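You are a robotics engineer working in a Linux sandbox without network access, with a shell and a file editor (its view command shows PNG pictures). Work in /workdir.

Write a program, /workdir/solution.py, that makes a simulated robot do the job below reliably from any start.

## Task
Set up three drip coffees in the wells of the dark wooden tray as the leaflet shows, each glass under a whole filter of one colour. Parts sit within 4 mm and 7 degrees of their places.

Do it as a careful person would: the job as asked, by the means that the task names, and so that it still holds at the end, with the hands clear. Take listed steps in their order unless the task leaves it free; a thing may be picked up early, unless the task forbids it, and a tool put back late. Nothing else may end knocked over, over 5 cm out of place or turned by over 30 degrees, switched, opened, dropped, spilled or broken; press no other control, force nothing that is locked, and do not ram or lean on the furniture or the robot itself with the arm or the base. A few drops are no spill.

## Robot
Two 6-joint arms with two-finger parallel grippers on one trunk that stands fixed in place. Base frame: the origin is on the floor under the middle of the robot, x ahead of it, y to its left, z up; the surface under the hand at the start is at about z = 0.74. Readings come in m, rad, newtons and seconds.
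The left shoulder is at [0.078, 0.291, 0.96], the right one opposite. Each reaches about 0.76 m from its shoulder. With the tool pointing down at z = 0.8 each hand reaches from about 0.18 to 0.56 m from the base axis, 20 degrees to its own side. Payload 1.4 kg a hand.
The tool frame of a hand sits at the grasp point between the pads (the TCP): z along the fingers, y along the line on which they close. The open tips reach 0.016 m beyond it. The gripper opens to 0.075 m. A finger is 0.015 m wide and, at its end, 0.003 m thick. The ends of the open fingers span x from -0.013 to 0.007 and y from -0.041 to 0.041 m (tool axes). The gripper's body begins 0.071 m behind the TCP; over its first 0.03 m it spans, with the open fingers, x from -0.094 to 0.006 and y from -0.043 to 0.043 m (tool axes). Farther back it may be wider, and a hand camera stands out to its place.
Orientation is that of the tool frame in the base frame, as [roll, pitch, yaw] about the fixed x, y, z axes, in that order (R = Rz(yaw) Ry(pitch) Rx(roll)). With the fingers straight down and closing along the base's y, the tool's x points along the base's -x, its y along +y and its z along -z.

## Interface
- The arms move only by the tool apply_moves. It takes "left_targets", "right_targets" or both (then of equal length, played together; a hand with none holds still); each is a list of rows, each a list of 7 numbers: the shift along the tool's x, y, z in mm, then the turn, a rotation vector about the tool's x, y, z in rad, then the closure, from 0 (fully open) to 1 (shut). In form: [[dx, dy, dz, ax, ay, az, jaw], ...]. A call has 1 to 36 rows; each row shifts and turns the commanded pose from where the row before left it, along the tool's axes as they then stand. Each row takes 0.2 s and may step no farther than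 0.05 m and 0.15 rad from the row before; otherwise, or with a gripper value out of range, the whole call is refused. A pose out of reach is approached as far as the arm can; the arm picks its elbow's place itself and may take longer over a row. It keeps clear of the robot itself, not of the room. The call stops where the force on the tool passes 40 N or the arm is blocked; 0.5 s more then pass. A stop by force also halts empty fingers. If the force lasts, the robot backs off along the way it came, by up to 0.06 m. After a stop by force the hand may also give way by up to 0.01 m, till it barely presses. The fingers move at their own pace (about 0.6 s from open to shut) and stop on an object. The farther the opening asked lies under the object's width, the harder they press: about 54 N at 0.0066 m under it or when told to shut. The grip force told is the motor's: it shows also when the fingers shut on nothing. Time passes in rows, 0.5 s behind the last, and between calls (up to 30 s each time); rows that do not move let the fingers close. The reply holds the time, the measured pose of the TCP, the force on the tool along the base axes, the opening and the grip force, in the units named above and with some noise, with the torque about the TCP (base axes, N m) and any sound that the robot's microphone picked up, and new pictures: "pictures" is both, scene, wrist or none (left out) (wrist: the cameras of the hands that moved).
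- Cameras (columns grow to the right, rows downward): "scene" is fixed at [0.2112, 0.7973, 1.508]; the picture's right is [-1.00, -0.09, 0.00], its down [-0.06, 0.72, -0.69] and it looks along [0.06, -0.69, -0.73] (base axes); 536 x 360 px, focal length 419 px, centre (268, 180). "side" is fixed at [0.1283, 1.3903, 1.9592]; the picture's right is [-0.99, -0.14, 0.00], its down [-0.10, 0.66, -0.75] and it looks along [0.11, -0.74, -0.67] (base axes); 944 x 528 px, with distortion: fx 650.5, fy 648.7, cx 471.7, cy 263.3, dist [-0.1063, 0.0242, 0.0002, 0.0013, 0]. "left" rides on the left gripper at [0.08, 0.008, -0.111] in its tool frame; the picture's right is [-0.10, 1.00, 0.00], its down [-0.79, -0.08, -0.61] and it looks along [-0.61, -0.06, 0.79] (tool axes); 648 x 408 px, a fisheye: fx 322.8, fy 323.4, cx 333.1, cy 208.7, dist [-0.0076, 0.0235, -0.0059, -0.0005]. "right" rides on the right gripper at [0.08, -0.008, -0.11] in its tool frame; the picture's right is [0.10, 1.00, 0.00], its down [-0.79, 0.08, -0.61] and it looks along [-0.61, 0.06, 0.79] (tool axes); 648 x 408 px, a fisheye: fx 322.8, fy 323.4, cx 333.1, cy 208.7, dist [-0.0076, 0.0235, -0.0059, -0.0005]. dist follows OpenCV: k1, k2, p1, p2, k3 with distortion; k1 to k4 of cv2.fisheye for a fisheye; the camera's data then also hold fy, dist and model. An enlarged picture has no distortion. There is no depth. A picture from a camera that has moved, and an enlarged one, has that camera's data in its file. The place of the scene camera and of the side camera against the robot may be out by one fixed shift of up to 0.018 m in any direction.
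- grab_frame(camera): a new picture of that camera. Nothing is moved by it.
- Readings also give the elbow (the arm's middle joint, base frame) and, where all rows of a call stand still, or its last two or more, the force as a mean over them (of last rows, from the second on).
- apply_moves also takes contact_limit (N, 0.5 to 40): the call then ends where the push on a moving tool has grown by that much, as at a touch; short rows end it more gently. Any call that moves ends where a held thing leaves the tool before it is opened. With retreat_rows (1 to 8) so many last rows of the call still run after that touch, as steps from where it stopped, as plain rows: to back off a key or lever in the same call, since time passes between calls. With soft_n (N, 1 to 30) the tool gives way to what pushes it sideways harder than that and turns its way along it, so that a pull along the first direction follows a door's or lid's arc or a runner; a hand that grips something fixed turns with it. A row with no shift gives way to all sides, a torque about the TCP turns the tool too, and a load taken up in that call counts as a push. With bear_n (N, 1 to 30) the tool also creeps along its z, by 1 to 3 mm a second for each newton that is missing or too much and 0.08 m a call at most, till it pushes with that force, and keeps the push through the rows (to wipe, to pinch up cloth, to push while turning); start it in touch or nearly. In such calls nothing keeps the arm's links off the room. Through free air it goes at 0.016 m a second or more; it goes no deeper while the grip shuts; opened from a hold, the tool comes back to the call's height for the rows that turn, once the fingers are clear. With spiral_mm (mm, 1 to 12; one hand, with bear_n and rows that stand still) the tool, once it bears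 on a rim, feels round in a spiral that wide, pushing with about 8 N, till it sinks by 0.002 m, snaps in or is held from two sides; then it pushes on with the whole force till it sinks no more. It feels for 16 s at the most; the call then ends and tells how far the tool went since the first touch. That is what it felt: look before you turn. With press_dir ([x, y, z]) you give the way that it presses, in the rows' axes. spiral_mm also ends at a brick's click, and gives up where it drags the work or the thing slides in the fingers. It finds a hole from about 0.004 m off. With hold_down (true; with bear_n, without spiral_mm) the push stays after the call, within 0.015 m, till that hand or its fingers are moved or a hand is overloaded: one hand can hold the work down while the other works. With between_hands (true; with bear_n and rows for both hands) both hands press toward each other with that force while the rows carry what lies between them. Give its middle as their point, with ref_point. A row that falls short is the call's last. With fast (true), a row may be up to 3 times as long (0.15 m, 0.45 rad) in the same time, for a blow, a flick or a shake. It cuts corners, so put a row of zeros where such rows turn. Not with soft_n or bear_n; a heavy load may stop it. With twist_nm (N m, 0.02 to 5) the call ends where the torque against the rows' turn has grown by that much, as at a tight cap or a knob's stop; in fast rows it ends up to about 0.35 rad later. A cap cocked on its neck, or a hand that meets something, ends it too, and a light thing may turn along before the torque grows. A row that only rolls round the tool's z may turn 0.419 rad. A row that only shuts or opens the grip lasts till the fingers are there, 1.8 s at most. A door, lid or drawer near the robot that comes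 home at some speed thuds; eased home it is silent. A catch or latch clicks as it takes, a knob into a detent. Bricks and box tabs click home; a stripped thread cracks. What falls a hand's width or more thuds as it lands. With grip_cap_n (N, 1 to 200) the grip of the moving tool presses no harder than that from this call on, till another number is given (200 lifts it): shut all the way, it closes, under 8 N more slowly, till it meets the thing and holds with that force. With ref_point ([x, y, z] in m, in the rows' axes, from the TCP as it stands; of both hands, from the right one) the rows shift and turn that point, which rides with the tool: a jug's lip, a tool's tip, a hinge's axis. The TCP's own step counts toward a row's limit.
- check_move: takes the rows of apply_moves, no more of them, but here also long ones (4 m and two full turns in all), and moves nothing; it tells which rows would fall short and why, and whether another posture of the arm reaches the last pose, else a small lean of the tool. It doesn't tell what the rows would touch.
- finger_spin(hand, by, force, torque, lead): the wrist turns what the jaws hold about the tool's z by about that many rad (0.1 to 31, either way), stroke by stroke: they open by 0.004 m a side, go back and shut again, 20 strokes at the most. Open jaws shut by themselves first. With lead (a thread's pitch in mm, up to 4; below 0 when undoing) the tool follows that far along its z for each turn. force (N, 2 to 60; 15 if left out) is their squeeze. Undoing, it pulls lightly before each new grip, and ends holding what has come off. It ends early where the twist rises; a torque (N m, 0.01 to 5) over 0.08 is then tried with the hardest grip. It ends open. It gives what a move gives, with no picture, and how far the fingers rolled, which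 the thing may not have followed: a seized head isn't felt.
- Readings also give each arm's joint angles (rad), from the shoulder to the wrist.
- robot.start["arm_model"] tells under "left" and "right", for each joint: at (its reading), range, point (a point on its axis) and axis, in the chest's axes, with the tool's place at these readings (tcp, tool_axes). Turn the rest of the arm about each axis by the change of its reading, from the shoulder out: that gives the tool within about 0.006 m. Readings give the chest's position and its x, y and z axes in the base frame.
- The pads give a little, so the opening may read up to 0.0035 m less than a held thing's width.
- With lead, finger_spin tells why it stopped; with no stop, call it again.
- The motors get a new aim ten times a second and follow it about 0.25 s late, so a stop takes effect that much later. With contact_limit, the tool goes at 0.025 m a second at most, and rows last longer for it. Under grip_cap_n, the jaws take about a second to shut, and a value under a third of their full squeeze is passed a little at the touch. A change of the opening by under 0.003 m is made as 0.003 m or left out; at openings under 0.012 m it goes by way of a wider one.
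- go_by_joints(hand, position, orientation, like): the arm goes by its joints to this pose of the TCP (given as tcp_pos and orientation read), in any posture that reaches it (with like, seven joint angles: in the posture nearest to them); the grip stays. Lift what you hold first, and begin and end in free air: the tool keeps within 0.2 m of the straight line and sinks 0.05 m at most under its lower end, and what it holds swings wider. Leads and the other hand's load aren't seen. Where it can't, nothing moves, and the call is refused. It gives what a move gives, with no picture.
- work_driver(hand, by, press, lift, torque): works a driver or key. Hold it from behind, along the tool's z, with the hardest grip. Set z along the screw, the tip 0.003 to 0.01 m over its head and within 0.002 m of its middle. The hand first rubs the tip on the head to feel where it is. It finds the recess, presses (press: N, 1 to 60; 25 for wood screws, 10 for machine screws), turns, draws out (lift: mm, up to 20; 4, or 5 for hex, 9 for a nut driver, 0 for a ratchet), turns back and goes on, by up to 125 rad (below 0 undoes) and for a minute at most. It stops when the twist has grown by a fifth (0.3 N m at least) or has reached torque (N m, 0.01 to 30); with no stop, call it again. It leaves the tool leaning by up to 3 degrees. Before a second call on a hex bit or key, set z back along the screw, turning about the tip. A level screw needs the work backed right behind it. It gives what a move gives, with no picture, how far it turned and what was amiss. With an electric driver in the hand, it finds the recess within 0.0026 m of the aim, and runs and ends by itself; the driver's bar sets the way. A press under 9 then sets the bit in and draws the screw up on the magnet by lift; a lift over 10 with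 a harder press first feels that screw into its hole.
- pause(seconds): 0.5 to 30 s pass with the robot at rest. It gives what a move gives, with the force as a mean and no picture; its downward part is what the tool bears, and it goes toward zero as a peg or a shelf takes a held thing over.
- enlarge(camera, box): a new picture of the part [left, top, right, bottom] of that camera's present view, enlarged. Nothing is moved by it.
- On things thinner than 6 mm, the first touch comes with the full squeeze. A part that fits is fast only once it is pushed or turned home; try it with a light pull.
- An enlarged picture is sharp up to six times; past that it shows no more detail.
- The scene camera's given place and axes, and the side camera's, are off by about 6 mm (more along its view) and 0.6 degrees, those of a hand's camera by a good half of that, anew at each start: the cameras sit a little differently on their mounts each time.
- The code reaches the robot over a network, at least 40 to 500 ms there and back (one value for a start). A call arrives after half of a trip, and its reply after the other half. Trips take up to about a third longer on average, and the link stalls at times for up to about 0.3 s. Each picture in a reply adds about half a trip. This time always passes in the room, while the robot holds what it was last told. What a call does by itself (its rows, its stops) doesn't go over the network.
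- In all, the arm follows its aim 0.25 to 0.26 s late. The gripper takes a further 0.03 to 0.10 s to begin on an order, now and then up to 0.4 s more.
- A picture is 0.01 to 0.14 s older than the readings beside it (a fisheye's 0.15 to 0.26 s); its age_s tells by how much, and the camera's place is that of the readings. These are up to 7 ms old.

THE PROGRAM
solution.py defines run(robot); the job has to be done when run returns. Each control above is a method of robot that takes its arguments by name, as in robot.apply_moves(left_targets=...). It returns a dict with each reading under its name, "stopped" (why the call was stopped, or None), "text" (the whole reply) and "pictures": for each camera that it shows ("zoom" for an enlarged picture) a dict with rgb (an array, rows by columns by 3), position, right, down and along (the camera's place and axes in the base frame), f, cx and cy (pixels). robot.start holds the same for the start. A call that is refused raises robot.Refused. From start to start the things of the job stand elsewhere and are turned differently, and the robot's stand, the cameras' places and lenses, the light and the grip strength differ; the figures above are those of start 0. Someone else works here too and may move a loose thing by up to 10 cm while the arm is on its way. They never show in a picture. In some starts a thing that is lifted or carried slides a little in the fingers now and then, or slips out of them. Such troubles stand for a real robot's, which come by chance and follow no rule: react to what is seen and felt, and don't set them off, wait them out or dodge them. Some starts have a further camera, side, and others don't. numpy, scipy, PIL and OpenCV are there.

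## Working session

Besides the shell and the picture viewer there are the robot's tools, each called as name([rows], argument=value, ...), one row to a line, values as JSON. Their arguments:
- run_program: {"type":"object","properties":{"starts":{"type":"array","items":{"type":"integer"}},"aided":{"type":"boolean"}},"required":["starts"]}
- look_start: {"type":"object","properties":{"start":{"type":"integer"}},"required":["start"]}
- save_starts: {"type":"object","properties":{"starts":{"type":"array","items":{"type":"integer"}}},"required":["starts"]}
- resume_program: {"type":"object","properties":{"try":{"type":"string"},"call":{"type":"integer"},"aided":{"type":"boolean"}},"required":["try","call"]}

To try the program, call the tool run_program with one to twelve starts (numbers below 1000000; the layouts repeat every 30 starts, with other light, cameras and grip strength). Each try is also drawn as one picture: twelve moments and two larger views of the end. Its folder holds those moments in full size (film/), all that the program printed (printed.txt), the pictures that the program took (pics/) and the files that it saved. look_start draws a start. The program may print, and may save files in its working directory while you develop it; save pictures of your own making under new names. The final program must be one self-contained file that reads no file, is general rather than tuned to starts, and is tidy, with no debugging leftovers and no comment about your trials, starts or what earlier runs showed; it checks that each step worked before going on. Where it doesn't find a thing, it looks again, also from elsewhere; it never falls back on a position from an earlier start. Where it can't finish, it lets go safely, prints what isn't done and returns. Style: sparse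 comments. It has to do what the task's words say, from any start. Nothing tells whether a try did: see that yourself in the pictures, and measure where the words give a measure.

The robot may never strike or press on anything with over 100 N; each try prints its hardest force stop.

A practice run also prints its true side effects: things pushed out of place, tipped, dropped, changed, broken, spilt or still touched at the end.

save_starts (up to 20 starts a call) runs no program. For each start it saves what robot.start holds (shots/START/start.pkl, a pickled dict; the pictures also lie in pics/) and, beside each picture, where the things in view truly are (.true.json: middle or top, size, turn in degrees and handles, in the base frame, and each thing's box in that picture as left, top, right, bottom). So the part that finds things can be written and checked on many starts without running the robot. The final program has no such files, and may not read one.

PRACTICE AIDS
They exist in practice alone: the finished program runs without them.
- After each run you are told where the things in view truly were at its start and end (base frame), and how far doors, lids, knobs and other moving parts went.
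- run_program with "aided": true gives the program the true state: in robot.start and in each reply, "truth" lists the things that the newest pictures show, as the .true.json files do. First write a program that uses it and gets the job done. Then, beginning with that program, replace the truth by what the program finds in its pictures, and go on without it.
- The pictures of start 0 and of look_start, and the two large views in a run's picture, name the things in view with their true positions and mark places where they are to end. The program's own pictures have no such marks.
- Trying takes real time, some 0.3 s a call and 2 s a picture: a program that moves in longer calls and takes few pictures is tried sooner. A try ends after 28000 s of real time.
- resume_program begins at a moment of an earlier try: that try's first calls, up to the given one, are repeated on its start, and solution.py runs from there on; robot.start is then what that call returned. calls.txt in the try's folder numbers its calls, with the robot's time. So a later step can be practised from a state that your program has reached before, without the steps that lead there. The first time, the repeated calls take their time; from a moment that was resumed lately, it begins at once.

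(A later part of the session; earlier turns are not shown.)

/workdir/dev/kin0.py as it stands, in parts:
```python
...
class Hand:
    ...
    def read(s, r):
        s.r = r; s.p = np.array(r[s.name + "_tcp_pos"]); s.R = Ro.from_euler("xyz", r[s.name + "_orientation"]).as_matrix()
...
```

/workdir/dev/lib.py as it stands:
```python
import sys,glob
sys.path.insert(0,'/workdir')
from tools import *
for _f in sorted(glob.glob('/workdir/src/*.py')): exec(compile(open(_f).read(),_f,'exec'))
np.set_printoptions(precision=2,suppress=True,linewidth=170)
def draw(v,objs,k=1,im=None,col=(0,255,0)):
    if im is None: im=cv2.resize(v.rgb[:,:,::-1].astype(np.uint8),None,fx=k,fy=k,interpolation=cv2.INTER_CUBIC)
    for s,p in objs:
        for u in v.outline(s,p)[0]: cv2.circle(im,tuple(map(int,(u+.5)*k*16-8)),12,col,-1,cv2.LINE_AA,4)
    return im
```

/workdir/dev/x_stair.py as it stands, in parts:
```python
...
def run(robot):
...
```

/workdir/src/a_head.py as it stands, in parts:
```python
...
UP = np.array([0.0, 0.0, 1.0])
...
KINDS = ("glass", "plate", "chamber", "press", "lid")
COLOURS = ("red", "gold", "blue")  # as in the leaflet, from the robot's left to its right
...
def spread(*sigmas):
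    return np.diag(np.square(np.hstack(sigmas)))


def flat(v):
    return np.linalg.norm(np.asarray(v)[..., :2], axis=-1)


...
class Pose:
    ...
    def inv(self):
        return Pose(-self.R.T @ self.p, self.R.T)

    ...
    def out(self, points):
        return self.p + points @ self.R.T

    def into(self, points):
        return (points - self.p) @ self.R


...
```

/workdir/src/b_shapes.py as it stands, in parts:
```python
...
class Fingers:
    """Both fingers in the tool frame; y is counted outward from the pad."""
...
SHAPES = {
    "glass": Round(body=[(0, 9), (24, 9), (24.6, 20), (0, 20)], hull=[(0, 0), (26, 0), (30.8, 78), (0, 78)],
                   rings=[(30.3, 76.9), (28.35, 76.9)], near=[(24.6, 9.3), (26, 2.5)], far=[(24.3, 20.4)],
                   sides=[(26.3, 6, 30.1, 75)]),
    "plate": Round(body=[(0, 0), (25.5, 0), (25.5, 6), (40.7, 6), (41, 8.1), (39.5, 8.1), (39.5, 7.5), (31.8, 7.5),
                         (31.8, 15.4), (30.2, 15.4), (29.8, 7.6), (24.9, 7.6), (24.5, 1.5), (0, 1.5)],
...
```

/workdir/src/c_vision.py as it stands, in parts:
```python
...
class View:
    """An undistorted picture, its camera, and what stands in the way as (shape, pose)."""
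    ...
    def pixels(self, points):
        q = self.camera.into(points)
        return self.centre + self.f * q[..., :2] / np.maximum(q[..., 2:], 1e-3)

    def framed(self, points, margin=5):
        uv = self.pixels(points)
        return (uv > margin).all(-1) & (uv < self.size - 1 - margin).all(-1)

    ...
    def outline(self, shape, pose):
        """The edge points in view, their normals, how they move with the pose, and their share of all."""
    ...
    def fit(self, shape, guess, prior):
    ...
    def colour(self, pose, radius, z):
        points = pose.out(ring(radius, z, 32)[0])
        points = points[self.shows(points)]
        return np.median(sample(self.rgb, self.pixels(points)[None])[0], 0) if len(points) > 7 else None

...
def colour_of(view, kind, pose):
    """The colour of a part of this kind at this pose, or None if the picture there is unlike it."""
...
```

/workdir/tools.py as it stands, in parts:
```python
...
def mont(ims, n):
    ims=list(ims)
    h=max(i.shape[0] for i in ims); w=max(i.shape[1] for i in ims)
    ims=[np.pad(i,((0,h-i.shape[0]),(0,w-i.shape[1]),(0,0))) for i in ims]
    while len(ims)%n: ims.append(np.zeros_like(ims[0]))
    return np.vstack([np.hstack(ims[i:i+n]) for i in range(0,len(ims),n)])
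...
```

View /workdir/v/stair.png

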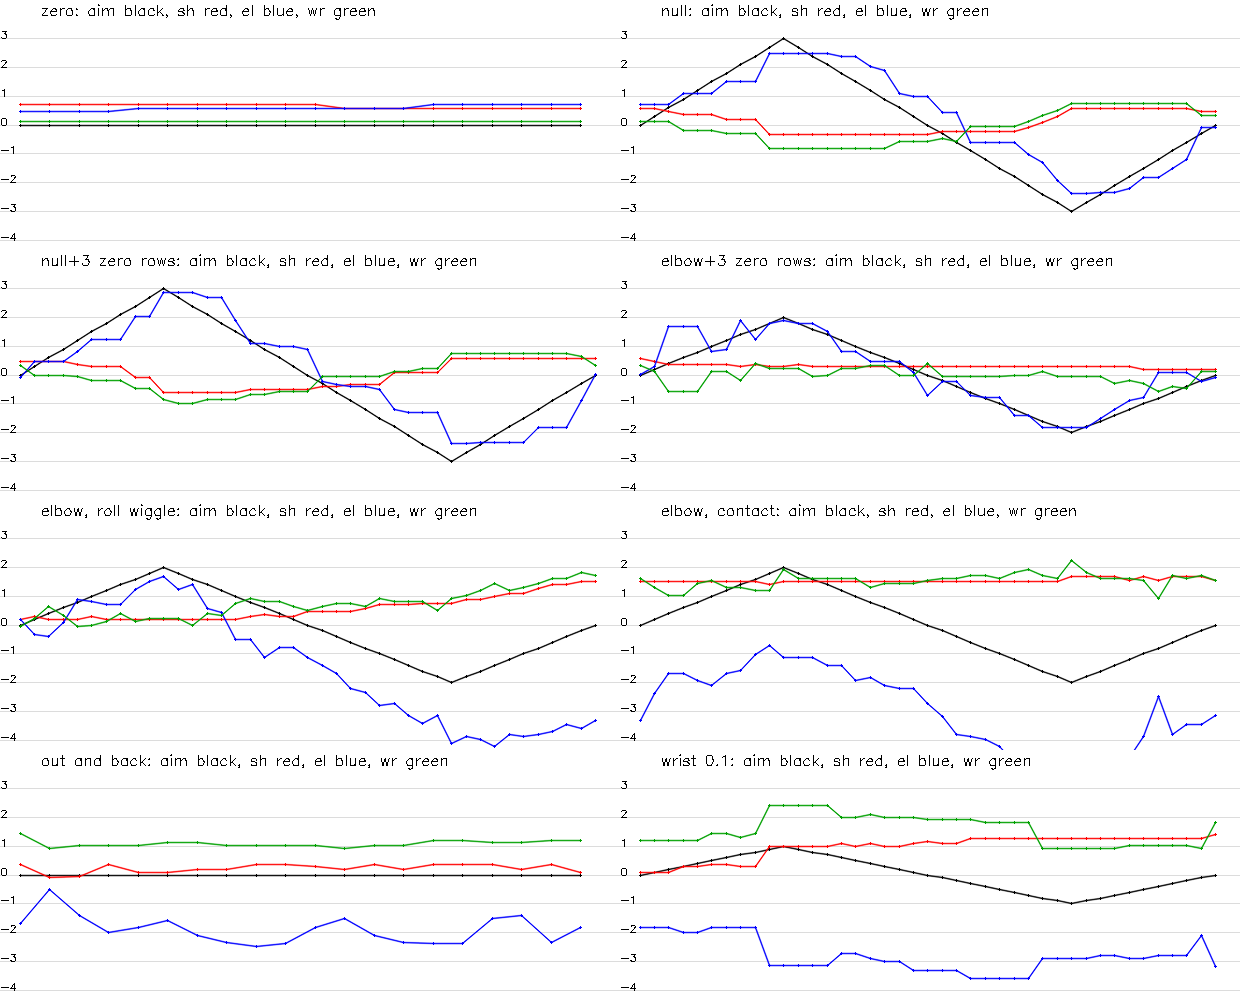

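```bash
cd /workdir; cat > dev/nud.py <<'E'
from lib import *
X=[]
for f in sum([glob.glob(f'runs/{a}*/shots.pkl') for a in sys.argv[1:]],[]):
    S,R=pickle.load(open(f,'rb'))
    for n,name,aim,ang,want,d,F in R: X.append([np.degrees(want[2]),flat(d[:3])*1e3,d[2]*1e3,np.degrees(np.linalg.norm(d[3:]))])
X=np.array(X)
for lo,hi in zip([0,20,30,36,42,50,60,70,85,100],[20,30,36,42,50,60,70,85,100,170]):
    x=X[(X[:,0]>=lo)&(X[:,0]<hi)]
    if len(x): print(lo,hi,'spare %3.0f'%(510*(1-np.cos(np.radians(lo/2)))),len(x),'xy',np.percentile(np.abs(x[:,1]),[50,90,99]),'z',np.percentile(x[:,2],[1,10,50,90,99]),'turn',np.percentile(x[:,3],[50,90]))
E
python3 dev/nud.py 012 013
```

```text
0 20 spare   0 52 xy [ 3.12  8.31 19.54] z [-35.44 -16.36  -2.87   3.64  15.83] turn [0.81 2.8 ]
20 30 spare   8 204 xy [1.45 3.25 4.56] z [-6.7  -4.43 -0.36  3.29  6.81] turn [0.34 0.83]
30 36 spare  17 269 xy [1.34 2.94 4.58] z [-6.47 -3.52  0.01  2.68  4.21] turn [0.28 0.66]
36 42 spare  25 317 xy [1.2  2.9  4.61] z [-9.29 -4.61 -0.39  1.8   4.42] turn [0.29 0.78]
42 50 spare  34 489 xy [0.99 2.13 3.49] z [-5.85 -2.72  0.02  2.39  4.76] turn [0.21 0.5 ]
50 60 spare  48 543 xy [0.88 2.1  3.93] z [-4.74 -2.47  0.07  1.99  3.45] turn [0.19 0.45]
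60 70 spare  68 447 xy [1.01 2.18 3.45] z [-3.3  -1.42  0.19  2.18  4.34] turn [0.23 0.55]
70 85 spare  92 513 xy [0.82 1.91 3.49] z [-3.15 -1.42  0.1   1.81  5.15] turn [0.18 0.51]
85 100 spare 134 403 xy [0.89 2.   3.12] z [-2.83 -1.19  0.15  1.61  2.89] turn [0.18 0.45]
100 170 spare 182 459 xy [0.82 2.29 3.95] z [-2.02 -0.95  0.29  1.56  3.39] turn [0.17 0.49]
```

```bash
cd /workdir; cat >> dev/lib.py <<'E'
def load(run):
    f=glob.glob(f'/workdir/runs/{run}*/shots.pkl') if '_' in run else glob.glob('/workdir/runs/%s_start%s/shots.pkl'%tuple(run.split('.')))
    S,R=pickle.load(open(f[0],'rb'))
    for s in S: s['file']=f[0][:-9]+'pics/%03d_zoom.png'%(s['n']+1)
    return S,R
def view_of(s):
    v=View(dict(s['pic'],rgb=cv2.imread(s['file'])[:,:,::-1]),Pose(*s['cam'])); s['tool']=v.camera@Pose(*s['mount']).inv()
    v.blockers=[(Fingers(s['op']),s['tool'])]; return v
E
cat > dev/show.py <<'E'
from lib import *
# show.py RUN.START i j k ... [-raw] [-n cols] [-w width]
A=sys.argv[2:]; raw='-raw' in A; g=lambda k,d:int(A[A.index(k)+1]) if k in A else d
S,R=load(sys.argv[1]); ims=[]; W=g('-w',420)
for i in A:
    if i.startswith('-'): break
    s=S[int(i)]; v=view_of(s); im=cv2.imread(s['file'])
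    if not raw:
        for k,c,p,R_,ok,slot in s['parts']:
            if v.framed(p,-100) and v.camera.into(p)[2]>.05: draw(v,[(SHAPES[k],Pose(p,R_))],1,im,(0,255,0) if ok else (255,0,255))
        if s['load']: draw(v,[(SHAPES[s['load'][0]],s['tool']@Pose(*s['load'][2:]))],1,im,(255,255,0))
    im=cv2.resize(im,None,fx=W/im.shape[1],fy=W/im.shape[1],interpolation=cv2.INTER_AREA); cv2.putText(im,i,(5,18),0,.6,(255,255,255),2); ims.append(im)
cv2.imwrite('v/show.png',mont(ims,g('-n',3)))
E
python3 dev/show.py 013.39 77 78 -n 2 -w 500; sed -n 383,393p runs/013_start39/calls.txt; ls runs/013_start39/film
```

```text
383 451.5 s apply_moves
384 456.1 s apply_moves
385 457.1 s pause
386 457.2 s enlarge
387 459.8 s apply_moves
388 460.8 s pause
389 460.9 s enlarge
390 462.1 s apply_moves
391 463.0 s apply_moves
392 469.4 s apply_moves
393 470.2 s go_by_joints
00_0s.png
01_22s.png
02_48s.png
03_71s.png
04_109s.png
05_137s.png
06_171s.png
07_217s.png
08_272s.png
09_321s.png
10_399s.png
11_470s.png[ WARN:0@0.230] global loadsave.cpp:275 findDecoder imread_('/workdir/runs/013_start39/pics/387_zoom.png'): can't open/read file: check file path/integrity
Traceback (most recent call last):
  File "/workdir/dev/show.py", line 7, in <module>
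    s=S[int(i)]; v=view_of(s); im=cv2.imread(s['file'])
                   ~~~~~~~^^^
  File "/workdir/dev/lib.py", line 17, in view_of
    v=View(dict(s['pic'],rgb=cv2.imread(s['file'])[:,:,::-1]),Pose(*s['cam'])); s['tool']=v.camera@Pose(*s['mount']).inv()
                             ~~~~~~~~~~~~~~~~~~~~~^^^^^^^^^^
TypeError: 'NoneType' object is not subscriptable
```

View /workdir/v/show.png

```text
The path /workdir/v/show.png does not exist. Please provide a valid path.
```

```bash
cd /workdir; ls runs/013_start39/pics | grep png | tr '\n' ' ' | sed 's/_zoom.png//g'; echo; grep enlarge runs/013_start39/calls.txt | awk '{print $1}' | tr '\n' ' '
```

```text
000_left.png 000_right.png 000_scene.png 000_side.png 009 011 015 019 022 026 030 034 039 041 045 049 052 056 060 064 071 074 078 091 095 098 106 127 132 135 138 150 154 157 163 174 179 182 185 196 200 203 211 226 231 234 237 247 250 253 259 267 271 274 278 291 295 298 303 313 318 321 324 344 347 351 356 368 374 377 380 394 397 400 404 422 426 429 
7 9 12 15 18 21 24 27 31 33 36 39 42 45 48 51 56 59 62 74 77 80 87 106 110 113 116 127 130 133 139 149 153 156 159 169 172 175 183 197 201 204 207 216 219 222 228 235 239 242 245 258 261 264 269 279 283 286 289 308 311 314 319 331 336 339 342 355 358 361 365 382 386 389 
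```

```bash
cd /workdir; python3 - <<'E'
p='dev/lib.py'; s=open(p).read()
s=s.replace("""    for s in S: s['file']=f[0][:-9]+'pics/%03d_zoom.png'%(s['n']+1)
""","""    d=f[0][:-9]; F=sorted(glob.glob(d+'pics/*_zoom.png'),key=lambda x:int(x.split('/')[-1].split('_')[0]))
    N=[int(l.split()[0]) for l in open(d+'calls.txt') if 'enlarge' in l]; M=dict(zip(N,F))
    for s in S: s['file']=M.get(s['n'])
""")
open(p,'w').write(s)
E
python3 dev/show.py 013.39 77 78 -n 2 -w 500
```

```text
(no output)
```

View /workdir/v/show.png

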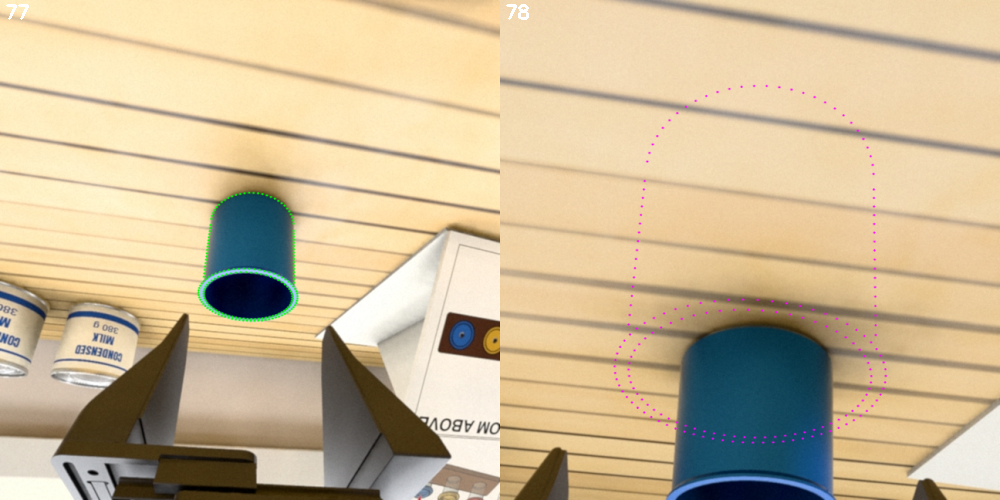

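```bash
cd /workdir; tail -5 runs/013_start51/calls.txt; ls runs/013_start51/film; python3 - <<'E'
import cv2,glob,sys
sys.path.insert(0,'.')
from tools import *
F=sorted(glob.glob('runs/013_start51/film/*.png'))[-2:]+sorted(glob.glob('runs/013_start48/film/*.png'))[-2:]
ims=[cv2.imread(f) for f in F]; print([i.shape for i in ims])
cv2.imwrite('v/a.png',mont(ims,2))
E
```

```text
121 187.2 s pause
122 187.3 s enlarge
123 189.6 s apply_moves
124 194.2 s apply_moves
125 195.1 s go_by_joints
00_0s.png
01_17s.png
02_35s.png
03_51s.png
04_65s.png
05_75s.png
06_105s.png
07_122s.png
08_138s.png
09_154s.png
10_182s.png
11_195s.png
[(400, 640, 3), (400, 640, 3), (400, 640, 3), (400, 640, 3)]
```

View /workdir/v/a.png

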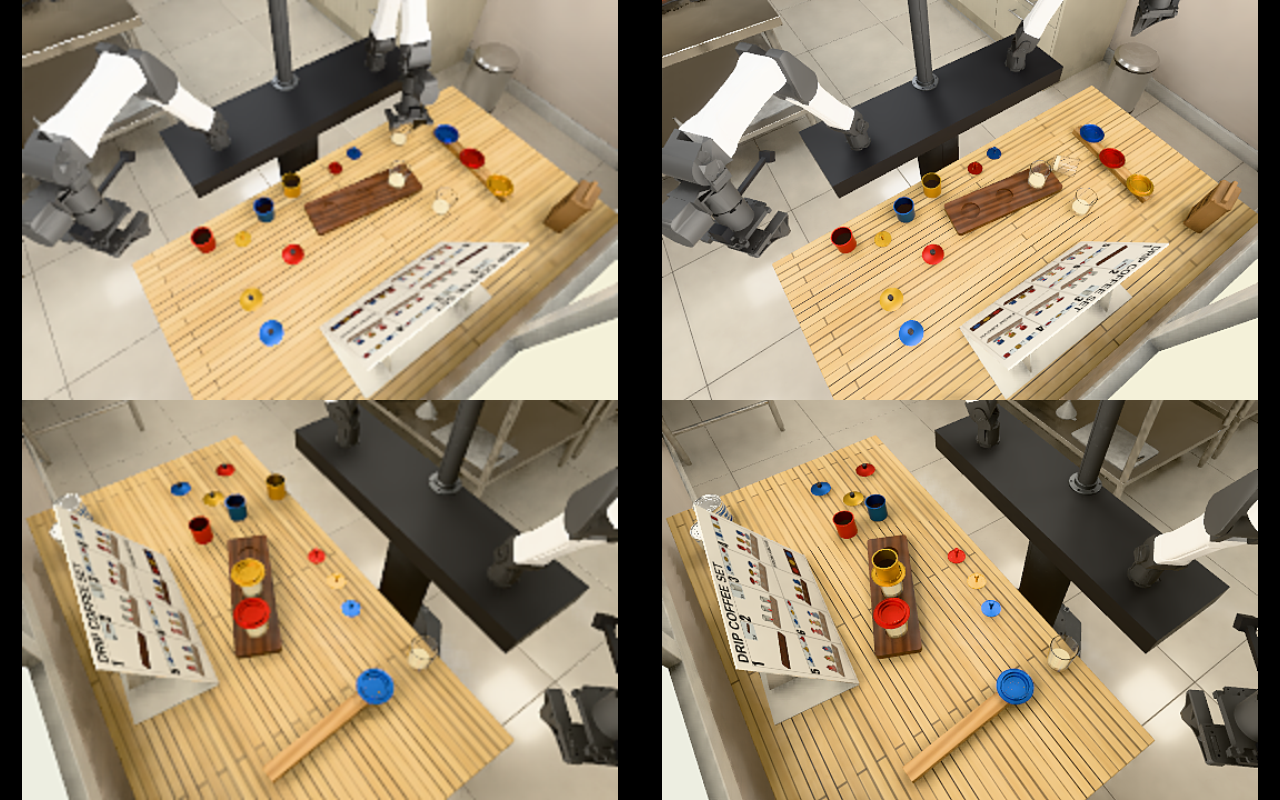

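```bash
cd /workdir; sed -n '76,86p' runs/013_start48/log.txt | cut -c1-140; sed -n '400,413p' runs/013_start31/log.txt | cut -c1-140; python3 - <<'E'
import sys; sys.path.insert(0,'dev')
from lib import *
S,R=load('013.36')
for i in (103,104):
    s=S[i]; v=view_of(s); k=[p for p in s['parts'] if p[:2]==('chamber','gold')][0]; P=Pose(k[2],k[3])
    print(v.colour(P,.028,.056),v.colour(P,.0168,.056),colour_of(v,'chamber',P))
E
python3 dev/show.py 013.36 103 104 -n 2 -w 400; cp v/show.png v/s1.png
```

```text
 163   238      grip True [39.9  2.3 64.1] lean 8.1 axis [-30.9  -1.7]
 163   238   look 43 l f768 
 173   247   lower True 10 off [-0.5  0.3 -0.2] turn [0.0 0.1 0.0]
 177   253   look 44 l f859 
 177   253      fit cgl q0.66 s0.93 d[-1.5  0.2  1.6] lean0.7
 177   253  placed clear glass truth (array([533.0, -59.0, 751.0]), 0) 
 177   253 PICK clear glass right tilt 0.6 cost 1.5 slot 2 spot None
 183   273      fit cgl None
 183   273   look 45 r f359 bpl rpl gpl cgl
 183   273  picked False open 75.0
 183   273 PICK clear glass left tilt 0.7 cost 2.7 slot 2 spot None
 756   890 PICK red lid left tilt 0.3 cost 0.5 slot 0 spot None
 761   903      fit rli None
 761   903   look 126 l f359 
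 764   906      fit rli None
 764   906   look 127 l f899 
 768   913   look 128 l f359 
 771   918   look 129 l f359 
 774   925   look 130 l f359 
 777   930   look 131 l f359 
 780   934   look 132 l f359 
 783   940   look 133 l f359 
 786   945   look 134 l f359 rpr rch rpl cgl wtr rli
 786   945  picked False open 38.1
 786   945 PICK red lid right tilt 1.0 cost 5.0 slot None spot [0.4 0.2 0.7]
[242.66 231.98 188.92] [53.46 28.41  0.49] gold
[234.64 227.07 188.36] [46.08 23.12  0.29] None
```

```bash
cd /workdir; sed -n '86,96p' runs/013_start48/log.txt | cut -c1-140;  grep -B8 "picked False" runs/013_start40/log.txt | grep -v "^--" | cut -c1-100 | sed -n '1,45p' | grep -v "fit [^gc]"; python3 dev/show.py 013.31 126 127 134 135 136 141 -n 6 -w 260; cp v/show.png v/s1.png; python3 dev/show.py 013.48 41 42 43 45 46 47 -n 6 -w 260; python3 -c "
import cv2,numpy as np
cv2.imwrite('v/show.png',np.vstack([cv2.imread('v/s1.png'),cv2.imread('v/show.png')]))"
```

```text
 183   273 PICK clear glass left tilt 0.7 cost 2.7 slot 2 spot None
 189   291      fit cgl q0.71 s1.00 d[-0.8 -1.4 -0.2] lean0.8
 189   291   look 46 l f359 bpl rpl gpl
 192   294      fit cgl q0.59 s1.00 d[-0.1 -1.4  1.0] lean0.5
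 192   294   look 47 l f828 bpl
 196   301   look 48 l f359 bpl bpr rpl gpr cgl
 199   305   look 49 l f359 bpl bpr
 202   310   look 50 l f359 bpl gpr rpr
 205   314   look 51 l f359 bpl bpr gpr rpr
 208   319   look 52 l f359 bpl rpl gpl cgl
 208   319  picked False open 75.0
 100   165   lower True 11 off [-0.3  1.1 -1.0] turn [0.1 0.3 0.0]
 104   170   look 34 l f864 wtr
 104   170      fit cgl q0.70 s0.94 d[-0.4 -0.6 -0.3] lean0.1
 104   170  placed clear glass truth (array([517.0,  94.0, 751.0]), 0) 
 104   170 PICK clear glass right tilt 0.3 cost 0.0 slot 2 spot None
 109   187      fit gpr q0.81 s1.00 d[ 0.4  2.3 -1.2] lean1.5
 109   187   look 35 r f359 gpr bpr cgl wtr cgl cgl rpl gpl
 109   187  picked False open 75.0
 162   245   lower True 8 off [-1.1  0.4  0.1] turn [-0.2  0.4 -0.1]
 166   250   look 42 r f896 
 166   250      fit cgl q0.64 s0.93 d[-0.6 -0.3  0.0] lean0.4
 166   250  placed clear glass truth (array([ 548.0, -133.0,  751.0]), 0) 
 166   250 PICK clear glass left tilt 0.4 cost 0.3 slot 1 spot None
 171   265      fit cgl q0.74 s1.00 d[ 0.1 -0.3 -2.2] lean0.5
 171   265   look 43 l f359 cgl rpl cgl gpl
 171   265  picked False open 75.0
 506   662   lower True 11 off [0.5 0.7 0.8] turn [ 0.5 -0.5  0.0]
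 510   667      fit gpl q0.65 s0.53 d[ 1.6  1.1 -0.8] lean1.1
 510   667   look 92 r f949 gpl
 510   667      fit gch q0.82 s0.90 d[-1.4 -0.1  1.5] lean0.3
 510   667  placed gold chamber truth (array([537.0, -19.0, 831.0]), 0) true rel [1.0 1.0 8.0] est r
 510   667 PICK red chamber right tilt 0.7 cost 2.4 slot 0 spot None
 514   675   look 93 r f359 rch gli
 514   675  picked False open 75.0
 676   884  placed blue press truth (array([ 549.0, -132.0,  853.0]), 0) true rel [ 0.0  0.0 22.0] e
 676   884 PICK gold press right tilt 0.5 cost 1.0 slot 1 spot None
 680   890      fit gpr q0.80 s1.00 d[-1.5  0.5 -0.1] lean1.9
 680   890   look 115 r f359 gpr gpl cgl wtr rpl
 683   894      fit gpr q0.55 s1.00 d[-0.5 -0.6  1.0] lean1.0
 683   894   look 116 r f1029 
 687   900   look 117 r f359 bpr bch bpl gch gpl rpl cgl cgl wtr gpr
 687   900  picked False open 35.8
 687   900 PICK gold press right tilt 0.5 cost 1.2 slot 1 spot None
 691   907      fit gpr q0.78 s1.00 d[-0.3 -1.1 -0.4] lean1.8
 691   907   look 118 r f359 gpr gpl cgl wtr rpl
 694   911      fit gpr q0.57 s1.00 d[0.4 0.2 0.6] lean0.1
 694   911   look 119 r f1031 gpr
 697   914      fit gpr q0.56 s1.00 d[-0.3 -0.4  0.5] lean0.2
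 697   914   look 120 r f1020 
 701   920   look 121 r f359 bpr bch bpl gch gpl rpl cgl cgl wtr gpr
 701   920  picked False open 35.8
```

View /workdir/v/show.png

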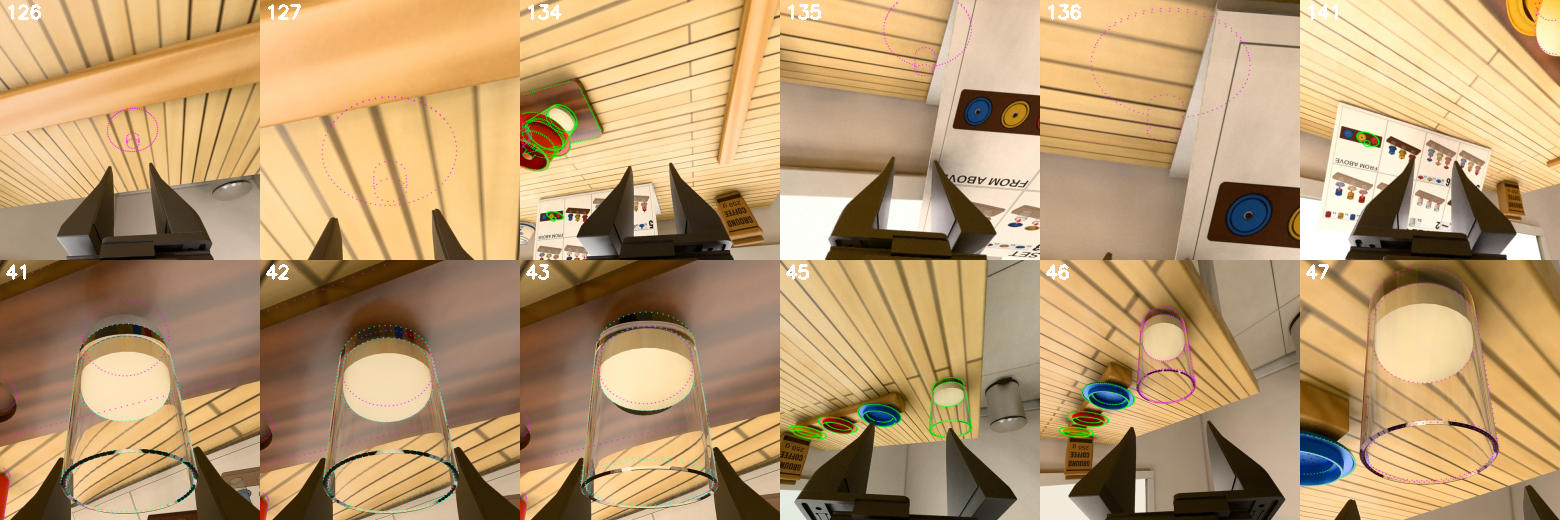

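```bash
cd /workdir; cat > dev/crops.py <<'E'
from lib import *
rows=[]
def true_at(s,k,c,p): return any(t['name'].split()[-1]==k and t['name'].split()[0] in('coffee',c) and flat(np.array(t['centre'])-p)<.02 for t in s['truth'])
want=[('glass','clear')]+[(k,c) for k in KINDS[1:] for c in COLOURS]
for st in (31,36,39,40,41,44,45,47,48,50,51,52):
    S,R=load('013.%d'%st); row=[]
    for k,c in want:
        best=None
        for s in S:
            if not s['search']: continue
            for q in s['parts']:
                if q[:2]==(k,c) and q[4] and q[5] is None and true_at(s,k,c,q[2]):
                    cam=Pose(*s['cam']); d=cam.into(q[2]); uv=s['pic']['f']*d[:2]/d[2]+[s['pic']['cx'],s['pic']['cy']]
                    if (uv>70).all() and (uv<578).all() and (best is None or abs(d[2]-.28)<best[0]): best=abs(d[2]-.28),s,q
        im=np.zeros((96,96,3),np.uint8)
        if best:
            _,s,q=best; v=view_of(s); p=q[2]+UP*SHAPES[k].height/2; u=v.pixels(p); h=int(v.f*.055/v.camera.into(p)[2])
            im=cv2.resize(cv2.getRectSubPix(cv2.imread(s['file']),(2*h,2*h),tuple(u)),(96,96),interpolation=cv2.INTER_AREA)
        row.append(im)
    rows+=row
cv2.imwrite('v/show.png',mont(rows,13))
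E
python3 dev/crops.py
```

```text
(no output)
```

View /workdir/v/show.png

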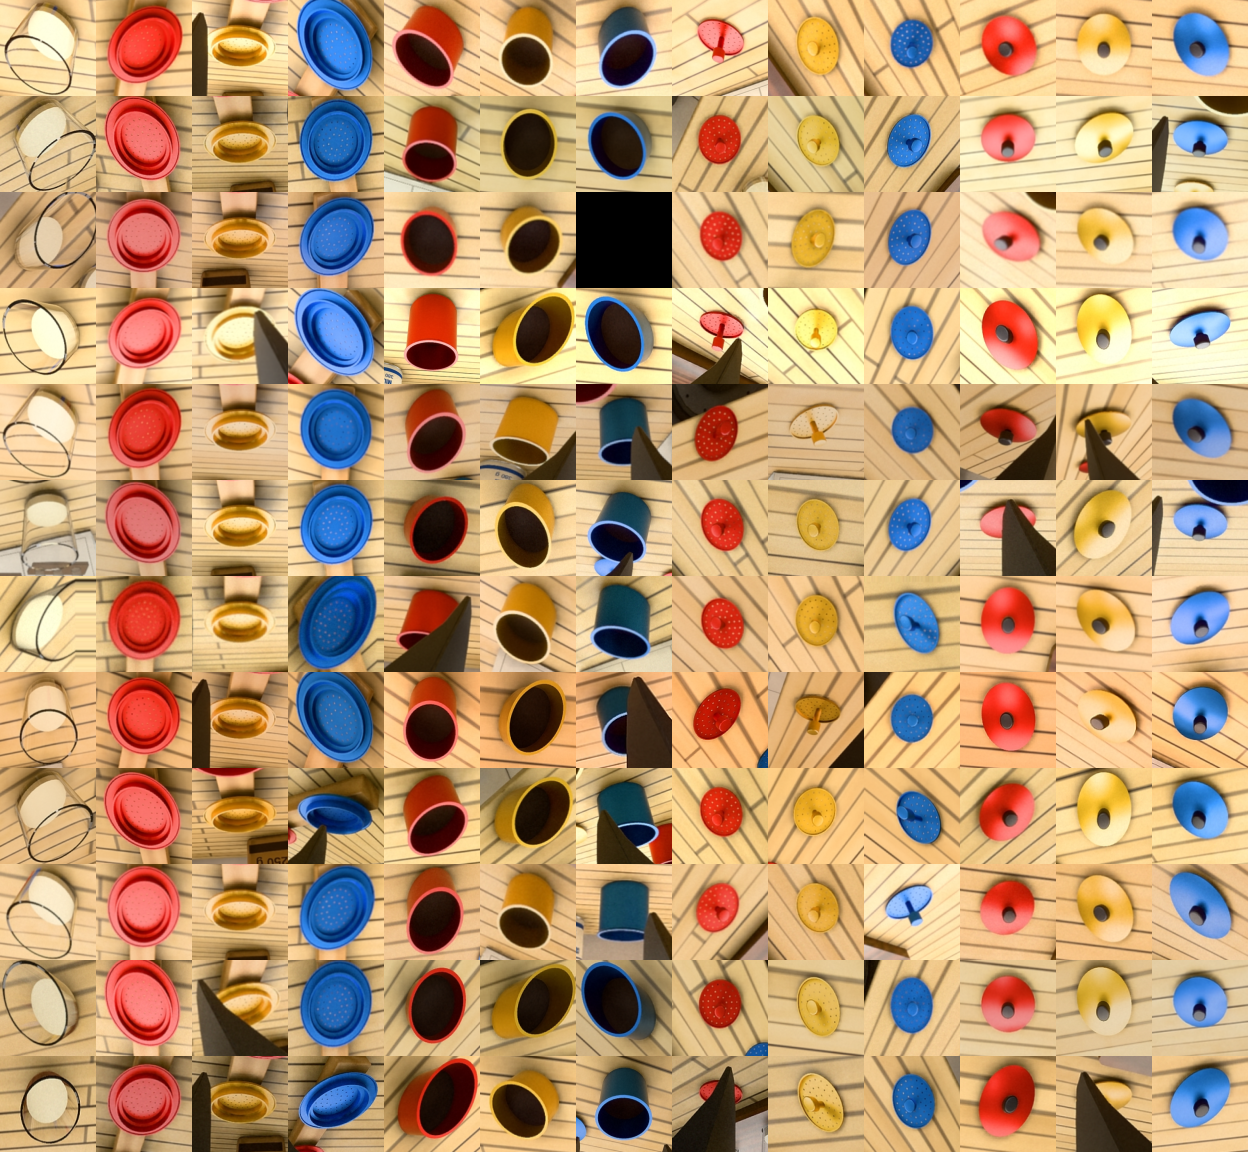

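```bash
cd /workdir; sed -n '1,31p' runs/013_start31/log.txt | grep "rli" | cut -c1-100; python3 dev/show.py 013.31 14 15 21 22 23 24 -n 6 -w 260; cp v/show.png v/s1.png; python3 dev/show.py 013.47 14 15 16 17 32 37 -n 6 -w 260; python3 -c "
import cv2,numpy as np
cv2.imwrite('v/show.png',np.vstack([cv2.imread('v/s1.png'),cv2.imread('v/show.png')]))"
```

```text
  21    36   look 4 l f359 cgl cgl rpr rch gch gli rli
  24    41   look 5 l f359 rpr cgl gch rch bpr gpr rli wtr
  36    62   look 8 r f359 bli wtr rli gli
  39    66   look 9 r f359 gli bli rli gpr rch wtr gch rpr
  51    86   look 18 l f359 cgl cgl rpr rch gch rli gli
  51    86   look 19 l f359 rpr cgl gch rch bpr gpr rli wtr
  51    86   look 26 r f359 gpr bpr wtr gch cgl rpr rli cgl
```

View /workdir/v/show.png

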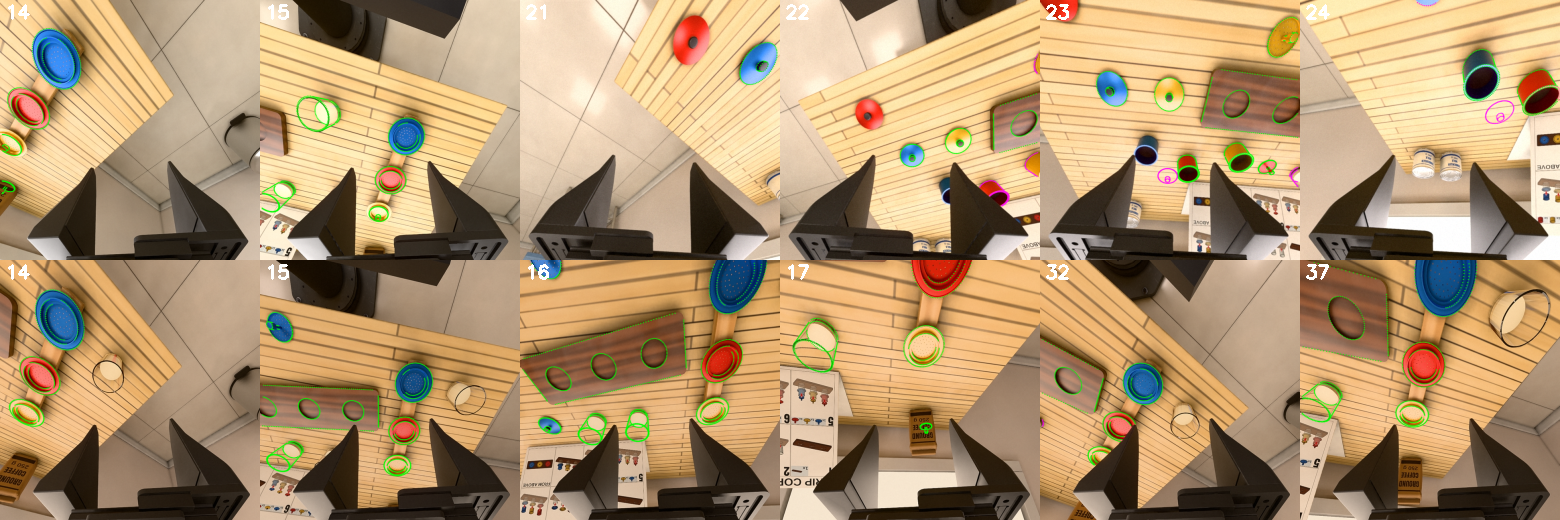

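```bash
cd /workdir; cat > dev/moved.py <<'E'
from lib import *
for d in sorted(sum([glob.glob(f'runs/{a}*/shots.pkl') for a in sys.argv[1:]],[])):
    S,R=pickle.load(open(d,'rb')); out=[]; ref=None
    for i,b in enumerate(S):
        if len(b['truth'])!=16: continue
        if ref is not None:
            a=ref; 
            for t,u in zip(a['truth'],b['truth']):
                dp=np.array(u['centre'])-t['centre']
                held=any(s['load'] and s['load'][0]==t['name'].split()[-1] and t['name'].split()[0] in('coffee',s['load'][1]) and np.linalg.norm(np.array(w['centre'])-s['cam'][0])<.25 for s,w in((a,t),(b,u)))
                if np.linalg.norm(dp)>.004 and not held: out.append('look %d %s %s by %s tilt %s'%(i,t['name'],np.round(t['centre'][:2],2),np.round(dp*1e3).astype(int),u['tilt']))
        ref=b
    print(d.split('/')[1],sum(len(s['truth'])==16 for s in S),'/',len(S),*out,sep=' | ')
E
python3 dev/moved.py 012 013
```

```text
012_start8 | 133 | / | 133
013_start31 | 142 | / | 142
013_start36 | 106 | / | 106
013_start39 | 79 | / | 79 | look 78 blue filter chamber [ 0.69 -0.27] by [88 16  0] tilt 0
013_start40 | 155 | / | 155
013_start41 | 134 | / | 134
013_start44 | 135 | / | 135 | look 78 blue filter chamber [ 0.45 -0.3 ] by [ 26 -62   0] tilt 0
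013_start45 | 140 | / | 140 | look 122 blue filter press [ 0.45 -0.17] by [  22   71 -136] tilt 0
013_start47 | 120 | / | 120
013_start48 | 129 | / | 129 | look 45 coffee glass [0.34 0.24] by [-27  82   0] tilt 0
013_start50 | 87 | / | 87
013_start51 | 38 | / | 38
013_start52 | 129 | / | 129
```

```bash
cd /workdir; cat > dev/close.py <<'E'
from lib import *
# close-ups of held parts with overlay
rows=[]
for run,want in (('013.41',[('plate','red'),('press','blue'),('lid','red')]),('013.44',[('plate','gold'),('press','gold'),('lid','gold')])):
    S,R=load(run)
    for k,c in want:
        i=[i for i,s in enumerate(S) if s['load'] and s['load'][:2]==(k,c)][0]; s=S[i-1]; v=view_of(s)
        q=[q for q in s['parts'] if q[:2]==(k,c)][0]; P=Pose(q[2],q[3]); f=v.fit(SHAPES[k],P,spread([.001]*3,[.02]*3)); P=f.pose
        im=cv2.imread(s['file']); K=3; im=cv2.resize(im,None,fx=K,fy=K,interpolation=cv2.INTER_CUBIC); draw(v,[(SHAPES[k],P)],K,im,(0,200,0))
        uv=v.outline(SHAPES[k],P)[0]*K; c0=(uv.min(0)+uv.max(0))/2; h=int((uv.max(0)-uv.min(0)).max()*.56)
        rows.append(cv2.resize(cv2.getRectSubPix(im,(2*h,2*h),tuple(c0)),(520,520),interpolation=cv2.INTER_AREA)); print(k,c,f.quality)
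cv2.imwrite('v/show.png',mont(rows,3))
E
python3 dev/close.py
```

```text
plate red 0.7781016584311881
press blue 0.6713457636659499
lid red 0.6947082530204489
plate gold 0.6001667120560956
press gold 0.5255528083378421
lid gold 0.6311025263492018
```

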